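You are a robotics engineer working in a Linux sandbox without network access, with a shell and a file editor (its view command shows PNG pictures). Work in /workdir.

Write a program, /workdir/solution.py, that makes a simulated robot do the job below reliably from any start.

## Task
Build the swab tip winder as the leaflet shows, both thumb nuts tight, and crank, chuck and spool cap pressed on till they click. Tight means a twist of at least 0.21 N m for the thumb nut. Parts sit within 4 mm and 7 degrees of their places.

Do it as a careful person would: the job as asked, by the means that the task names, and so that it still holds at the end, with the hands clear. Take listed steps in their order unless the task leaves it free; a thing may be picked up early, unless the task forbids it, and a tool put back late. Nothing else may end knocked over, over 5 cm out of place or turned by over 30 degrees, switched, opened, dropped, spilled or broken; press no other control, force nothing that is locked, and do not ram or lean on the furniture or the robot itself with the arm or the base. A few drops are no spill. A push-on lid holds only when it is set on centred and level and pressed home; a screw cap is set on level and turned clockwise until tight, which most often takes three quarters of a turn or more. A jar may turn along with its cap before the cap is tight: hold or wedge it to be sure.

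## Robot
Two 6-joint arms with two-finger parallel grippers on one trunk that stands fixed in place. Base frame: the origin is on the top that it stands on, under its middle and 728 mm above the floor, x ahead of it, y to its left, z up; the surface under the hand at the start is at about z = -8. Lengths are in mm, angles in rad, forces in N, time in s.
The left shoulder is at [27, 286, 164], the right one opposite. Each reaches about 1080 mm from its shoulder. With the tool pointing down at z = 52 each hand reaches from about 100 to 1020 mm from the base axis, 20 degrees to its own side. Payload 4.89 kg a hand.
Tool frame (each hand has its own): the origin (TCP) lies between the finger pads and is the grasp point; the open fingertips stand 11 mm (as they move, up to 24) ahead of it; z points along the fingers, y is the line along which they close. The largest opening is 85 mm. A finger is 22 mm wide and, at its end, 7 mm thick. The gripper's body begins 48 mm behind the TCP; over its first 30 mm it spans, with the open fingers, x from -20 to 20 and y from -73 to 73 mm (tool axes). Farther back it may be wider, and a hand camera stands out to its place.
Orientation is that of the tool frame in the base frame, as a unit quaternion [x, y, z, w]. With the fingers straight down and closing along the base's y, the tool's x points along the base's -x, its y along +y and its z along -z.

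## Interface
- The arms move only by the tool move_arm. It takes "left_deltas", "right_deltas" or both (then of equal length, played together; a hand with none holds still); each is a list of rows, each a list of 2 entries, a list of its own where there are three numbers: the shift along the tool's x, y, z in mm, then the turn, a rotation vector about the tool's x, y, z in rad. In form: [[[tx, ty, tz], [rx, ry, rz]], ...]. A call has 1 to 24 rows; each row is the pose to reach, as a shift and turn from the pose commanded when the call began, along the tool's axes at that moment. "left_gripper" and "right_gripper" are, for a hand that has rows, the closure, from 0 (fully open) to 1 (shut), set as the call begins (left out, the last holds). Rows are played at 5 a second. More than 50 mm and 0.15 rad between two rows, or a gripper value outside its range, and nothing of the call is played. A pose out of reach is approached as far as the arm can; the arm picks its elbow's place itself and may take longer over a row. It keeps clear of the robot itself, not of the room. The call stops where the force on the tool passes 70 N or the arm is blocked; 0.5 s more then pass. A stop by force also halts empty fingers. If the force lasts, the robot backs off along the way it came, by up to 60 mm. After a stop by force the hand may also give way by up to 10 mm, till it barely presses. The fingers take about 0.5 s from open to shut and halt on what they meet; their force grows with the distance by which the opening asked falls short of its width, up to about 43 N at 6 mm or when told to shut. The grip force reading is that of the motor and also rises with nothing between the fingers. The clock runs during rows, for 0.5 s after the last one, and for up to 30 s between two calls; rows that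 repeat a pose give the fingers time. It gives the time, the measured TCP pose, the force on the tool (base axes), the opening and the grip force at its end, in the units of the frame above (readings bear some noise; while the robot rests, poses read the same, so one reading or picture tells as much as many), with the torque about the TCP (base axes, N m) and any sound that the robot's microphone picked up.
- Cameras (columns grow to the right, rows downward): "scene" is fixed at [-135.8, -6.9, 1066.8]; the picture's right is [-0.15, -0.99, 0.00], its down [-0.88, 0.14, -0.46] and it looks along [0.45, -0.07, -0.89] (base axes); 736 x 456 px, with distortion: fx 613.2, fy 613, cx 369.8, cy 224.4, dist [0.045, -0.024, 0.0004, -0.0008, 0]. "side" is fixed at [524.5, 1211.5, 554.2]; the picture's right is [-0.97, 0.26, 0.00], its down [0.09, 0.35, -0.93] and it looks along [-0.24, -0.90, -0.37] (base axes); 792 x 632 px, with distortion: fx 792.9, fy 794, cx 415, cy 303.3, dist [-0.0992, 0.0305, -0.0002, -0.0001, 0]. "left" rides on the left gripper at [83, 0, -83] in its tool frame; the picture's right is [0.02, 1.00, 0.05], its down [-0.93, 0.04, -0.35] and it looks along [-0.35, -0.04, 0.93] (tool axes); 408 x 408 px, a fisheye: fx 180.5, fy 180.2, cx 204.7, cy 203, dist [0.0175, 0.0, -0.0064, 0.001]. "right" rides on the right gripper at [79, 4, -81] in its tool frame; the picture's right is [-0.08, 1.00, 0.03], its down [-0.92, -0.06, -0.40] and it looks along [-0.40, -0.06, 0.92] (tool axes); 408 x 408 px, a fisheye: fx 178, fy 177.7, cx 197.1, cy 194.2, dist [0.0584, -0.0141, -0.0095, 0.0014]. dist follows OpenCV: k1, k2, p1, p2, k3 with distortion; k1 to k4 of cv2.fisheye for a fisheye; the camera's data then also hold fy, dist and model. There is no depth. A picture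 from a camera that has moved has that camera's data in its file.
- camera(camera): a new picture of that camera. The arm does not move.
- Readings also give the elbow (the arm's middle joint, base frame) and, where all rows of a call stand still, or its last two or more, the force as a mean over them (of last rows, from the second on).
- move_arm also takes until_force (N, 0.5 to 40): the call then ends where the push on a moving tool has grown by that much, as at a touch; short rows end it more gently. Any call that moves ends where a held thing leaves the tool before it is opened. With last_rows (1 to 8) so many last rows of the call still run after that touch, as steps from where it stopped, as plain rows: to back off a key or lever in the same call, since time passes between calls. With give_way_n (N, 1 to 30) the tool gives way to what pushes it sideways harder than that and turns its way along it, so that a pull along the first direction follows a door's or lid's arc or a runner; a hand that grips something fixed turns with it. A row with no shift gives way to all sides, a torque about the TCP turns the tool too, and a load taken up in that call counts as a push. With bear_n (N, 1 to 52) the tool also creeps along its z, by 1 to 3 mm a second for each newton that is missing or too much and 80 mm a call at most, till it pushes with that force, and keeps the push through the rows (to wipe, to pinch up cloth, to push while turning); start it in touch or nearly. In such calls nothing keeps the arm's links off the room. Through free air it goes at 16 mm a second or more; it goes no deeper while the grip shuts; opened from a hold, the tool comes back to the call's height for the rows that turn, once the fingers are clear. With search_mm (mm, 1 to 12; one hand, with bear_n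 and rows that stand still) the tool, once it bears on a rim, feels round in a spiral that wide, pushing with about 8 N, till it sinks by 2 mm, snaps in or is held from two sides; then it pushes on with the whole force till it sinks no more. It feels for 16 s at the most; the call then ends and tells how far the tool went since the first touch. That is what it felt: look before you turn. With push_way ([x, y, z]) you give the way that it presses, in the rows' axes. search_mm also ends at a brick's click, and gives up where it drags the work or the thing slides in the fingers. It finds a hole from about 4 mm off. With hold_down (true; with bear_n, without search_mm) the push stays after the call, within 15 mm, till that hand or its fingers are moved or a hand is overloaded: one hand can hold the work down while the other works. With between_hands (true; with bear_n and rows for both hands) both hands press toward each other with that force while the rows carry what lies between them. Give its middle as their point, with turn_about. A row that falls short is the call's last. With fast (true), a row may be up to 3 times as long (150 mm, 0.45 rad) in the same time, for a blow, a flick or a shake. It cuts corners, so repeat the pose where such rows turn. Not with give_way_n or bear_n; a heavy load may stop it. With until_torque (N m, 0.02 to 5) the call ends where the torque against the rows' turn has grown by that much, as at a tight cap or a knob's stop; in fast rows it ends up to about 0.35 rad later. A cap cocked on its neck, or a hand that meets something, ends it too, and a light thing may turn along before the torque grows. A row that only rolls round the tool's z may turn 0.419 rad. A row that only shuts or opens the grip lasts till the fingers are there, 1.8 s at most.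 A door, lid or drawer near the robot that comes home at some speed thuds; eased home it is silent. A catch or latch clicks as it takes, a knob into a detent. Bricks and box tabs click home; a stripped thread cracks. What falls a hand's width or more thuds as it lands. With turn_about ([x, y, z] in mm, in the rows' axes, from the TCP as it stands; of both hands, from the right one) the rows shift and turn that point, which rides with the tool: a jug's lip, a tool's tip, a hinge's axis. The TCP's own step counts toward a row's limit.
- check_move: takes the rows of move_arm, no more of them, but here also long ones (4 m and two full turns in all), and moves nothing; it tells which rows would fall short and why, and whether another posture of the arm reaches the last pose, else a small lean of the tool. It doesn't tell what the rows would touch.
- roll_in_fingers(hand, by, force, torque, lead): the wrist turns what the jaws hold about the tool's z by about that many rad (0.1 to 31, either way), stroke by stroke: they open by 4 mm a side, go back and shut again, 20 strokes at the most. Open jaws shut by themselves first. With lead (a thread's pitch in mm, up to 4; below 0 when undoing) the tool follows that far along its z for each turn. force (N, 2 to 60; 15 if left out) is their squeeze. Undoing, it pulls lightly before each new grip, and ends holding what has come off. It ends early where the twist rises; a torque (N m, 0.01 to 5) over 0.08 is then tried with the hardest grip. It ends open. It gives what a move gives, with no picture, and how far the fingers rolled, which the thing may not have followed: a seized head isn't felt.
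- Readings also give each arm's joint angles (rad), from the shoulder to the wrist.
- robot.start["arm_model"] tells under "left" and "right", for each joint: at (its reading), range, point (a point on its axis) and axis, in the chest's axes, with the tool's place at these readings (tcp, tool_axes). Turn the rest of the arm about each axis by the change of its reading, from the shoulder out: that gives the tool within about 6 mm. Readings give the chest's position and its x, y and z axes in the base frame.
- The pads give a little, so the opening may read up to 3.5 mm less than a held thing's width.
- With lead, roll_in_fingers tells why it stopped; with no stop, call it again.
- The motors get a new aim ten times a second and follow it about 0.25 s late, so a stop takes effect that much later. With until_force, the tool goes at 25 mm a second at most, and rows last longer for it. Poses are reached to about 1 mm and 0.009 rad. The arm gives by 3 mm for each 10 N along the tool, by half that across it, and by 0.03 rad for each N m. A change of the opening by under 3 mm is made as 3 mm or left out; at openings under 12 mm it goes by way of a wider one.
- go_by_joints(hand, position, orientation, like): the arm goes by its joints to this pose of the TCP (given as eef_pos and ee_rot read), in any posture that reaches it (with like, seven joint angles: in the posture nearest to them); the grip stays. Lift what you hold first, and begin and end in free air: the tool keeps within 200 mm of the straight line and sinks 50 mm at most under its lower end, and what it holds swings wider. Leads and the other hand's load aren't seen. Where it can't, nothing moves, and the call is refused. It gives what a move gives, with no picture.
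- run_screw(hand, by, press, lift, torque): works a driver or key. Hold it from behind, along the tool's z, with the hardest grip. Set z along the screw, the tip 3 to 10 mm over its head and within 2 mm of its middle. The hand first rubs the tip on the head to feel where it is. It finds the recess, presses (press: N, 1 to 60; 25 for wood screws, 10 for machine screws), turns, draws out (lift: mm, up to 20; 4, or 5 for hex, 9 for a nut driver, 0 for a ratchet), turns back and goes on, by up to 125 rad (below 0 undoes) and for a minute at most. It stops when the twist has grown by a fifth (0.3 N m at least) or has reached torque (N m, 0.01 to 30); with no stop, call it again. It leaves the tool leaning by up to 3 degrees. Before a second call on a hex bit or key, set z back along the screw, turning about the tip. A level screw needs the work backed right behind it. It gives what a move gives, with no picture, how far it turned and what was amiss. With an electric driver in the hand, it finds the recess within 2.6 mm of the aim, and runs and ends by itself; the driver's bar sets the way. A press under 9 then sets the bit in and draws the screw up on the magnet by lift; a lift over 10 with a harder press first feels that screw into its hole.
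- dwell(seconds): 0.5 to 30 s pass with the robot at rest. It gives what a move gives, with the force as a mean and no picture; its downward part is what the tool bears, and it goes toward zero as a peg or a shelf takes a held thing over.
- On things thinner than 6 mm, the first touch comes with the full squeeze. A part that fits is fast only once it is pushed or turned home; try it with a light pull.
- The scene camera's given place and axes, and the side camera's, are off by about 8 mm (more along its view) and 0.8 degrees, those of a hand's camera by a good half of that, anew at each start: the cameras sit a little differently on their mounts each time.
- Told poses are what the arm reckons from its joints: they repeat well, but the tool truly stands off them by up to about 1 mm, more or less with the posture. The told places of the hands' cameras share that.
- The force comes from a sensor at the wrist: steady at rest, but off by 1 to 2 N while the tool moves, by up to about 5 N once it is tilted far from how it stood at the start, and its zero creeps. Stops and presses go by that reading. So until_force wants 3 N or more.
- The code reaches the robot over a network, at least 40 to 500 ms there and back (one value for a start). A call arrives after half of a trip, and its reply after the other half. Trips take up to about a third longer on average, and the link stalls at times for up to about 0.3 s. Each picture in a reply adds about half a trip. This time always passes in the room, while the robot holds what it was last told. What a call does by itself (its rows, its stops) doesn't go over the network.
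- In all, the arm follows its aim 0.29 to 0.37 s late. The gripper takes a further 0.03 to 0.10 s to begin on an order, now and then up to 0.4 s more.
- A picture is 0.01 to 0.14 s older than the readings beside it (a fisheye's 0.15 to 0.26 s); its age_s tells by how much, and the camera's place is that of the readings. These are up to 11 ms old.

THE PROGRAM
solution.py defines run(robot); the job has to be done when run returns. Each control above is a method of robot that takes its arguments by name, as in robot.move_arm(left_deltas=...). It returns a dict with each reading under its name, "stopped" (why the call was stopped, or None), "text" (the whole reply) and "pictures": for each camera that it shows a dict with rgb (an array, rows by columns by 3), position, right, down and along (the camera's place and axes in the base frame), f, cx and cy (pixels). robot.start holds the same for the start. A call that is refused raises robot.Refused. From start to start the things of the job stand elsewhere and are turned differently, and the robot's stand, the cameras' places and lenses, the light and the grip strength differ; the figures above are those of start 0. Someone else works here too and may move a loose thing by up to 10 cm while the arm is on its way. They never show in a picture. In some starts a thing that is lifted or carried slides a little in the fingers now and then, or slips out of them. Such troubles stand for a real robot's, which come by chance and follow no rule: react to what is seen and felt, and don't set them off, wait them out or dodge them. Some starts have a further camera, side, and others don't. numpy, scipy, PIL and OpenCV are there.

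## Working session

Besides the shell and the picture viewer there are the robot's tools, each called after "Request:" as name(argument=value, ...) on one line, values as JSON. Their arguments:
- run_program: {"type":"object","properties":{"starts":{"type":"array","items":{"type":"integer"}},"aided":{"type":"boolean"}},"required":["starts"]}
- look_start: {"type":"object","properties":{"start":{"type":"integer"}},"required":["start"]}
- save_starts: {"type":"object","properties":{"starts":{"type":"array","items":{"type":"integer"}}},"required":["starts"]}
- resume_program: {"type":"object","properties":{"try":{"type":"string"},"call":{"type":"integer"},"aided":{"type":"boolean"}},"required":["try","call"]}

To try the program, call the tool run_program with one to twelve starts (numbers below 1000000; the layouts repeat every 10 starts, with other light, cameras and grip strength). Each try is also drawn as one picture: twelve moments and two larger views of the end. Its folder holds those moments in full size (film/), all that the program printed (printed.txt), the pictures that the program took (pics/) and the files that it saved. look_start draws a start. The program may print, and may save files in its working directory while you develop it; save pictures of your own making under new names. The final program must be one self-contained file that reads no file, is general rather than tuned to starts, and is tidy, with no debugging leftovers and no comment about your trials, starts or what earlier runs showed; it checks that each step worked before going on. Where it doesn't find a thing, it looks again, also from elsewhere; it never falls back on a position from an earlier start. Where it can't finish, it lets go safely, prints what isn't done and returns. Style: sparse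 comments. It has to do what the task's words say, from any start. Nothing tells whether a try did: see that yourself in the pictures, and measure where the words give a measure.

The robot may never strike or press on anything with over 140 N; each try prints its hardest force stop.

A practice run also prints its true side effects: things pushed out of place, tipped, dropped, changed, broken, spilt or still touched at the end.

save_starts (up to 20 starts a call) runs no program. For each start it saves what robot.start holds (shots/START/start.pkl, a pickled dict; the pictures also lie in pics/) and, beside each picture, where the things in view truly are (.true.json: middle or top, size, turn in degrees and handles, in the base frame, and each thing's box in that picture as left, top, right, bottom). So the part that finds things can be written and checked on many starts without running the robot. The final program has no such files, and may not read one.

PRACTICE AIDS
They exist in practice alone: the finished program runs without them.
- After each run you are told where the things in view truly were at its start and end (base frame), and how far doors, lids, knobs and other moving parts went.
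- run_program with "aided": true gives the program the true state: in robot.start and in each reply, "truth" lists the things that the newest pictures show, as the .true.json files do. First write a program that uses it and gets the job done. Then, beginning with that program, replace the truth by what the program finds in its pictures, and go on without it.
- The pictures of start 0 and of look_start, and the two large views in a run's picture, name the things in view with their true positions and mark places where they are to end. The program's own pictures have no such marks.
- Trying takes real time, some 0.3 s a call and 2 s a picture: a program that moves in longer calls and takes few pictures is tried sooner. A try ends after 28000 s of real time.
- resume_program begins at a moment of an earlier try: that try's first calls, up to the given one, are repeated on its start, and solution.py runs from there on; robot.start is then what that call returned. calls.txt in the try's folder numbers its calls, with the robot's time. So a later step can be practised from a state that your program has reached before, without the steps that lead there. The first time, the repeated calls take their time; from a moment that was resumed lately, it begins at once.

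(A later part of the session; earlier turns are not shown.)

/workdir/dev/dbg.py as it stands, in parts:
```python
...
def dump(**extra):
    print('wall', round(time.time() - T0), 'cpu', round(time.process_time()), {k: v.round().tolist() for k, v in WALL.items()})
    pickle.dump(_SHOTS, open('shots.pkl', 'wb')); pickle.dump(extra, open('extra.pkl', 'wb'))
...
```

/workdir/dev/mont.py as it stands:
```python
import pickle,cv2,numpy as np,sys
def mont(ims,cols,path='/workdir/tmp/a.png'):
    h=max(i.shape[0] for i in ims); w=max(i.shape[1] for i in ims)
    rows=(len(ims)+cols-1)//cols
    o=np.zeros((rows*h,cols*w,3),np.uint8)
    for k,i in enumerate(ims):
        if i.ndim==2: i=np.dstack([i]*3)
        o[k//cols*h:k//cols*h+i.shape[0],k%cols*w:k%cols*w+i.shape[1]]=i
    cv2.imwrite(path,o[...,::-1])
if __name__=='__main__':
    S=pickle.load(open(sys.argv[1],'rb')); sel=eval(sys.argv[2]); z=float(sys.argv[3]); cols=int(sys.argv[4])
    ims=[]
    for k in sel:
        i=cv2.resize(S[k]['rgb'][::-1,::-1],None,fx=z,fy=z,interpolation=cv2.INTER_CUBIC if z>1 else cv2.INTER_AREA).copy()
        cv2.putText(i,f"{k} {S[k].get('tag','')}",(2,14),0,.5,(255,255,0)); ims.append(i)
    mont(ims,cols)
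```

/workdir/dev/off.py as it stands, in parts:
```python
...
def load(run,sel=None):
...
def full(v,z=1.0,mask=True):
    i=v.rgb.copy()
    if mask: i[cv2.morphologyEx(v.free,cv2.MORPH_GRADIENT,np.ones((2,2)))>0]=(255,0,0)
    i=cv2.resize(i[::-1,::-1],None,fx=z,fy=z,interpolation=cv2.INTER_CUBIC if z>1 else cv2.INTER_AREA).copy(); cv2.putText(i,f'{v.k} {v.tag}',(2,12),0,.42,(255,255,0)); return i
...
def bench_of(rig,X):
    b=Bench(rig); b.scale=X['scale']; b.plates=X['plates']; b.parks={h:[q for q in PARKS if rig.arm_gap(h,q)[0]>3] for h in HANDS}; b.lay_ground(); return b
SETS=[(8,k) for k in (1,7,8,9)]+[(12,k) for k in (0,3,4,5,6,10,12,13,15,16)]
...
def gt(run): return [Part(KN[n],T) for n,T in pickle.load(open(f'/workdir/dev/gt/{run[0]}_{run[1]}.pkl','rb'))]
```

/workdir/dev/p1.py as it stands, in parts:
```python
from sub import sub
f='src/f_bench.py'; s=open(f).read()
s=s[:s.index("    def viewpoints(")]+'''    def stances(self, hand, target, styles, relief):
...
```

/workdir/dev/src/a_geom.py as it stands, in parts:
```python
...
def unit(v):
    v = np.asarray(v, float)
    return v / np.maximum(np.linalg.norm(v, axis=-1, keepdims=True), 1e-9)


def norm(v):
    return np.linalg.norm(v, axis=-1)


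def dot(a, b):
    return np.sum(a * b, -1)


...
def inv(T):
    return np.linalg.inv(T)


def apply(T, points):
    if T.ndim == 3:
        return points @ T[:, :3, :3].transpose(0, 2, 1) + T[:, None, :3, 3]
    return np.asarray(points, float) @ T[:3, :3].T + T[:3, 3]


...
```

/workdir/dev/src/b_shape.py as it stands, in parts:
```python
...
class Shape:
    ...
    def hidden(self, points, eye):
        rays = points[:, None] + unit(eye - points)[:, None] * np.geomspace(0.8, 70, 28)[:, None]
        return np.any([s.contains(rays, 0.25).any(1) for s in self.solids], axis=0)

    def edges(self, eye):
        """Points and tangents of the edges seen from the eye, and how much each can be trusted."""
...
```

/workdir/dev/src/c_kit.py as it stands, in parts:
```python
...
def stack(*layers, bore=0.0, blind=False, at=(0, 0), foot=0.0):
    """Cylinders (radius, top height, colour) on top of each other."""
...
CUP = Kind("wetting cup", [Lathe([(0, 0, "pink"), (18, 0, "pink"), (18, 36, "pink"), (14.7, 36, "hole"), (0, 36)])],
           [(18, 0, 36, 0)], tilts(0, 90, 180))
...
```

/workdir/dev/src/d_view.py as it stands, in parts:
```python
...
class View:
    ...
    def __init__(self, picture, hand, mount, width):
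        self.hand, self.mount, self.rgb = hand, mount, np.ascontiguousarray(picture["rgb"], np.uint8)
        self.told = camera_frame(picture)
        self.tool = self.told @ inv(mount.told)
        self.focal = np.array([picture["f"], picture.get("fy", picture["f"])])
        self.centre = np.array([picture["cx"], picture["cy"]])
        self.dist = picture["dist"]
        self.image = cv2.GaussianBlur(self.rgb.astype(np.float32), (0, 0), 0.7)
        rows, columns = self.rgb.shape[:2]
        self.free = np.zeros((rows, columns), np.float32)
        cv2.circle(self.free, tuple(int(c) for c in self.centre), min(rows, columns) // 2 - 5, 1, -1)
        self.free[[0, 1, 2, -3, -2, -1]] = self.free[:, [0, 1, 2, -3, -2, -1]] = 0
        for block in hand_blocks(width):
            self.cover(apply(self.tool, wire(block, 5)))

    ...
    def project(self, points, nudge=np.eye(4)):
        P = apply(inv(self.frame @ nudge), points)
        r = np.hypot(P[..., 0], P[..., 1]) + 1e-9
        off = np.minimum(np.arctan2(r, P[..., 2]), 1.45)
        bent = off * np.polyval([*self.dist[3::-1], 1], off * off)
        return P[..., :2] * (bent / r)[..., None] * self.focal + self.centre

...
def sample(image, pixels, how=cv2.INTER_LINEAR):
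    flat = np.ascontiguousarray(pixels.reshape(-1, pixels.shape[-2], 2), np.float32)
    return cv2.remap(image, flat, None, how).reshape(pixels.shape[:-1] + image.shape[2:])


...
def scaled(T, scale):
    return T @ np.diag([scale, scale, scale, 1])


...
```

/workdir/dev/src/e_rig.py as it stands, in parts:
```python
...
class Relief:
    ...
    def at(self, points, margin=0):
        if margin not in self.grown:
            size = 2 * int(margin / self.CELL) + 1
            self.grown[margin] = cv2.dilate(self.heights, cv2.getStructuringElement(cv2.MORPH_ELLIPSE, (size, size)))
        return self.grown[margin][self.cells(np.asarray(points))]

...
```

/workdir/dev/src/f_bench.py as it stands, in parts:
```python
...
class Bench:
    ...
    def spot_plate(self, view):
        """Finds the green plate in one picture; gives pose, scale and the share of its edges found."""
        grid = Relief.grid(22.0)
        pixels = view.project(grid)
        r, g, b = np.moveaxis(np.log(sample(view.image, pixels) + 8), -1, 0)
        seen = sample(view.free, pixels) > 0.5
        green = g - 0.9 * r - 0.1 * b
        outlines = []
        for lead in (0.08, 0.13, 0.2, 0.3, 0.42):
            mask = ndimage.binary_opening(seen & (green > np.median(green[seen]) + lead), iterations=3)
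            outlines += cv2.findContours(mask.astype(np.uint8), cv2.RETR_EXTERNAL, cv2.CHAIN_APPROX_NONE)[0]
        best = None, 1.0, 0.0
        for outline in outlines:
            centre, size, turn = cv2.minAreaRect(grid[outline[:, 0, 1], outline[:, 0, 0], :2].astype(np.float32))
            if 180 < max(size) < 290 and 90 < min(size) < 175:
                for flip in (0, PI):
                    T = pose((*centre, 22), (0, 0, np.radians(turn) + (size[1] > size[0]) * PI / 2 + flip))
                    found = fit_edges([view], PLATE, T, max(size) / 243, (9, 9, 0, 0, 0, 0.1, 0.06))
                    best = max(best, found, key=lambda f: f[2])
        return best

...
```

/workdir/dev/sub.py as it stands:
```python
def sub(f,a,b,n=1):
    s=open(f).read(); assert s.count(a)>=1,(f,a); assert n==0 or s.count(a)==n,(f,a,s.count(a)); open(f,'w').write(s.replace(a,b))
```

View /workdir/tmp/a.png

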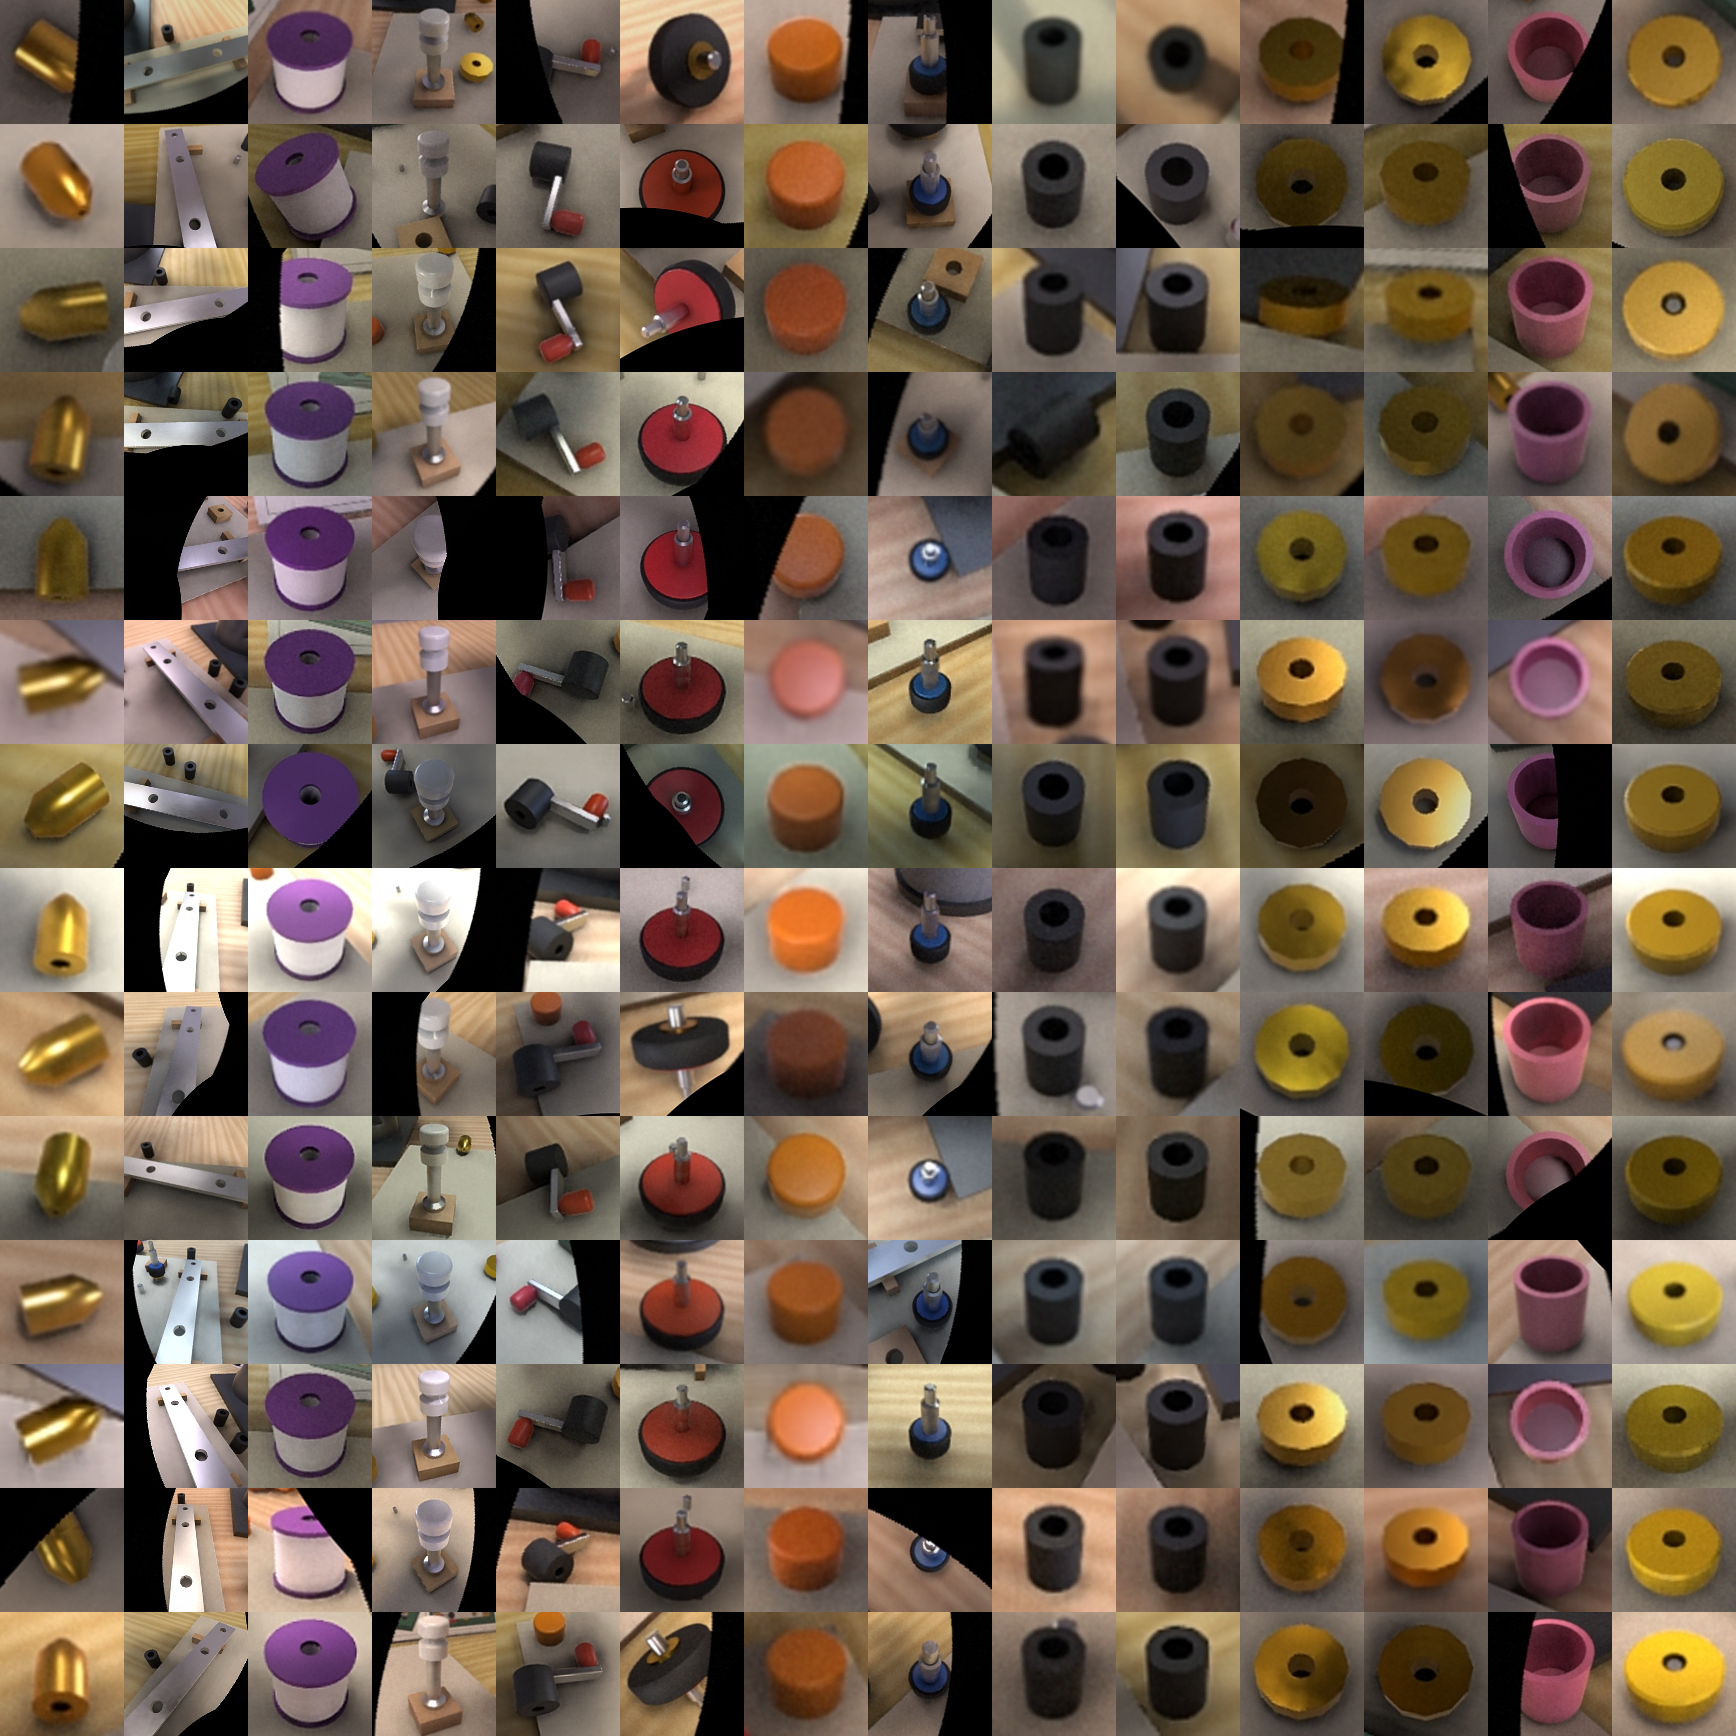

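```bash
cd /workdir/dev; python3 - <<'E'
from sub import sub
sub('src/d_view.py',"self.image = cv2.GaussianBlur(self.rgb.astype(np.float32), (0, 0), 0.7)","self.image = 22 * np.sqrt(cv2.GaussianBlur(self.rgb.astype(np.float32), (0, 0), 0.7) + 12)")
sub('src/f_bench.py',"np.log(sample(view.image, pixels) + 8)","2 * np.log(sample(view.image, pixels) + 1)")
E
cat > g2.py <<'E'
from off import *
D={}
def feat(im):
    r,g,b=np.moveaxis(2*np.log(im),-1,0); return np.stack([r-g,(r+g)/2-b,np.maximum(np.maximum(r,g),b)-2*np.log(22)],-1)
for run in SETS:
    rig,V,X=load(run); b=bench_of(rig,X); s=X['scale']; M=scaled(rig.bench,s); G=gt(run)
    def add(name,v,P):
        if not len(P): return
        px=v.project(P); ok=sample(v.free,px)>.99
        if ok.any(): D.setdefault((run,v.hand,name),[]).append(feat(sample(v.image,px[ok]))[np.random.randint(ok.sum(),size=30)])
    R=np.random.rand(300,3)
    for v in V:
        for name,lo,hi in (('board',(-370,-85,-22),(380,175,-22)),('table',(-450,-170,-34),(450,215,-34)),('green',(-110,-60,0),(110,60,0))):
            P=apply(M,np.array(lo)+R*np.subtract(hi,lo)); P=P[(norm(P-v.eye)<330)&(np.abs(b.ground.at(P,16)-P[:,2])<4)]; add(name,v,P)
        for p in G:
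            c=apply(p.pose,s*p.kind.shape.middle); sh=p.kind.shape
            if norm(v.eye-c)>300 or not any(u['name']==p.kind.name and norm(u['centre']-c)<4 for u in v.truth): continue
            T=scaled(p.pose,s); e=apply(inv(T),v.eye); ok=dot(sh.normals,unit(e-sh.points))>.45; ok[ok]=~sh.hidden(sh.points[ok],e)
            ed=v.project(apply(T,sh.edges(e)[0])); ok[ok]=cdist(v.project(apply(T,sh.points[ok])),ed).min(1)>1.7
            for col in set(sh.colours): add(col if not (col=='hole' and p.kind is CUP) else 'cuphole',v,apply(T,sh.points[ok&(sh.colours==col)]))
pickle.dump({k:np.concatenate(v) for k,v in D.items()},open('gt/col.pkl','wb'))
E
python3 g2.py; cat > g3.py <<'E'
from off import *
D=pickle.load(open('gt/col.pkl','rb')); W={}
for (run,h,n),F in D.items():
    if n=='board': W[run,h]=np.append(np.median(F[F[:,2]<5.5][:,:2],0),np.median(F[:,2]))
col=dict(board=(200,200,200),table=(150,100,60),green=(0,160,60),steel=(0,200,200),brass=(130,130,0),black=(0,0,0),red=(255,0,0),blue=(0,0,255),yellow=(255,220,0),pink=(255,120,200),white=(120,120,255),purple=(140,0,200),orange=(255,130,0))
ims=[np.full((700,700,3),255,np.uint8) for _ in range(2)]
for n,c in col.items():
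    A=[F-W[run,h] for (run,h,m),F in D.items() if m==n]; F=np.concatenate(A)
    hue=np.arctan2(*np.median(F,0)[1::-1]); Rm=np.array([[np.cos(hue),np.sin(hue),0],[-np.sin(hue),np.cos(hue),0],[0,0,1]])
    print(n,len(F),np.median(F,0),'hue',round(hue,2),'sd',(F@Rm.T).std(0),'between',(np.array([np.median(a,0) for a in A])@Rm.T).std(0),'corr',np.corrcoef((F@Rm.T).T)[0,2].round(2))
    for f in F[np.random.randint(len(F),size=1500)]:
        cv2.circle(ims[0],(int(250+f[0]*280),int(450-f[1]*260)),1,c,-1); cv2.circle(ims[1],(int(250+f[1]*260),int(200-f[2]*230)),1,c,-1)
mont(ims,2)
E
python3 g3.py
```

```text
board 27030 [-0. -0.  0.] hue -2.36 sd [0.17 0.11 0.28] between [0.01 0.   0.  ] corr 0.08
table 26520 [0.09 0.2  0.02] hue 1.12 sd [0.16 0.1  0.35] between [0.09 0.06 0.12] corr 0.08
green 19170 [-0.32 -0.14 -0.41] hue -2.73 sd [0.07 0.05 0.31] between [0.03 0.04 0.08] corr -0.28
steel 32160 [ 0.01 -0.02 -0.37] hue -1.08 sd [0.1  0.31 0.3 ] between [0.03 0.04 0.07] corr 0.1
brass 24750 [ 0.19  0.86 -0.35] hue 1.35 sd [0.27 0.07 0.3 ] between [0.12 0.05 0.11] corr -0.01
black 31110 [-0.   -0.05 -1.43] hue -1.63 sd [0.11 0.07 0.35] between [0.03 0.02 0.09] corr 0.2
red 13740 [ 0.77  0.37 -0.17] hue 0.45 sd [0.23 0.17 0.31] between [0.12 0.14 0.14] corr 0.45
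blue 4170 [-0.3  -0.62 -0.4 ] hue -2.02 sd [0.18 0.06 0.29] between [0.09 0.05 0.18] corr -0.05
yellow 9660 [0.16 0.96 0.06] hue 1.41 sd [0.29 0.07 0.34] between [0.2  0.06 0.16] corr 0.4
pink 8220 [ 0.43  0.01 -0.3 ] hue 0.03 sd [0.09 0.09 0.31] between [0.05 0.08 0.15] corr -0.16
white 11910 [-0.01 -0.08 -0.01] hue -1.74 sd [0.05 0.03 0.23] between [0.04 0.02 0.12] corr 0.33
purple 4470 [ 0.39 -0.47 -0.2 ] hue -0.88 sd [0.13 0.05 0.27] between [0.07 0.04 0.21] corr 0.26
orange 7620 [ 0.5   0.79 -0.09] hue 1.01 sd [0.28 0.14 0.34] between [0.19 0.12 0.19] corr 0.35
```

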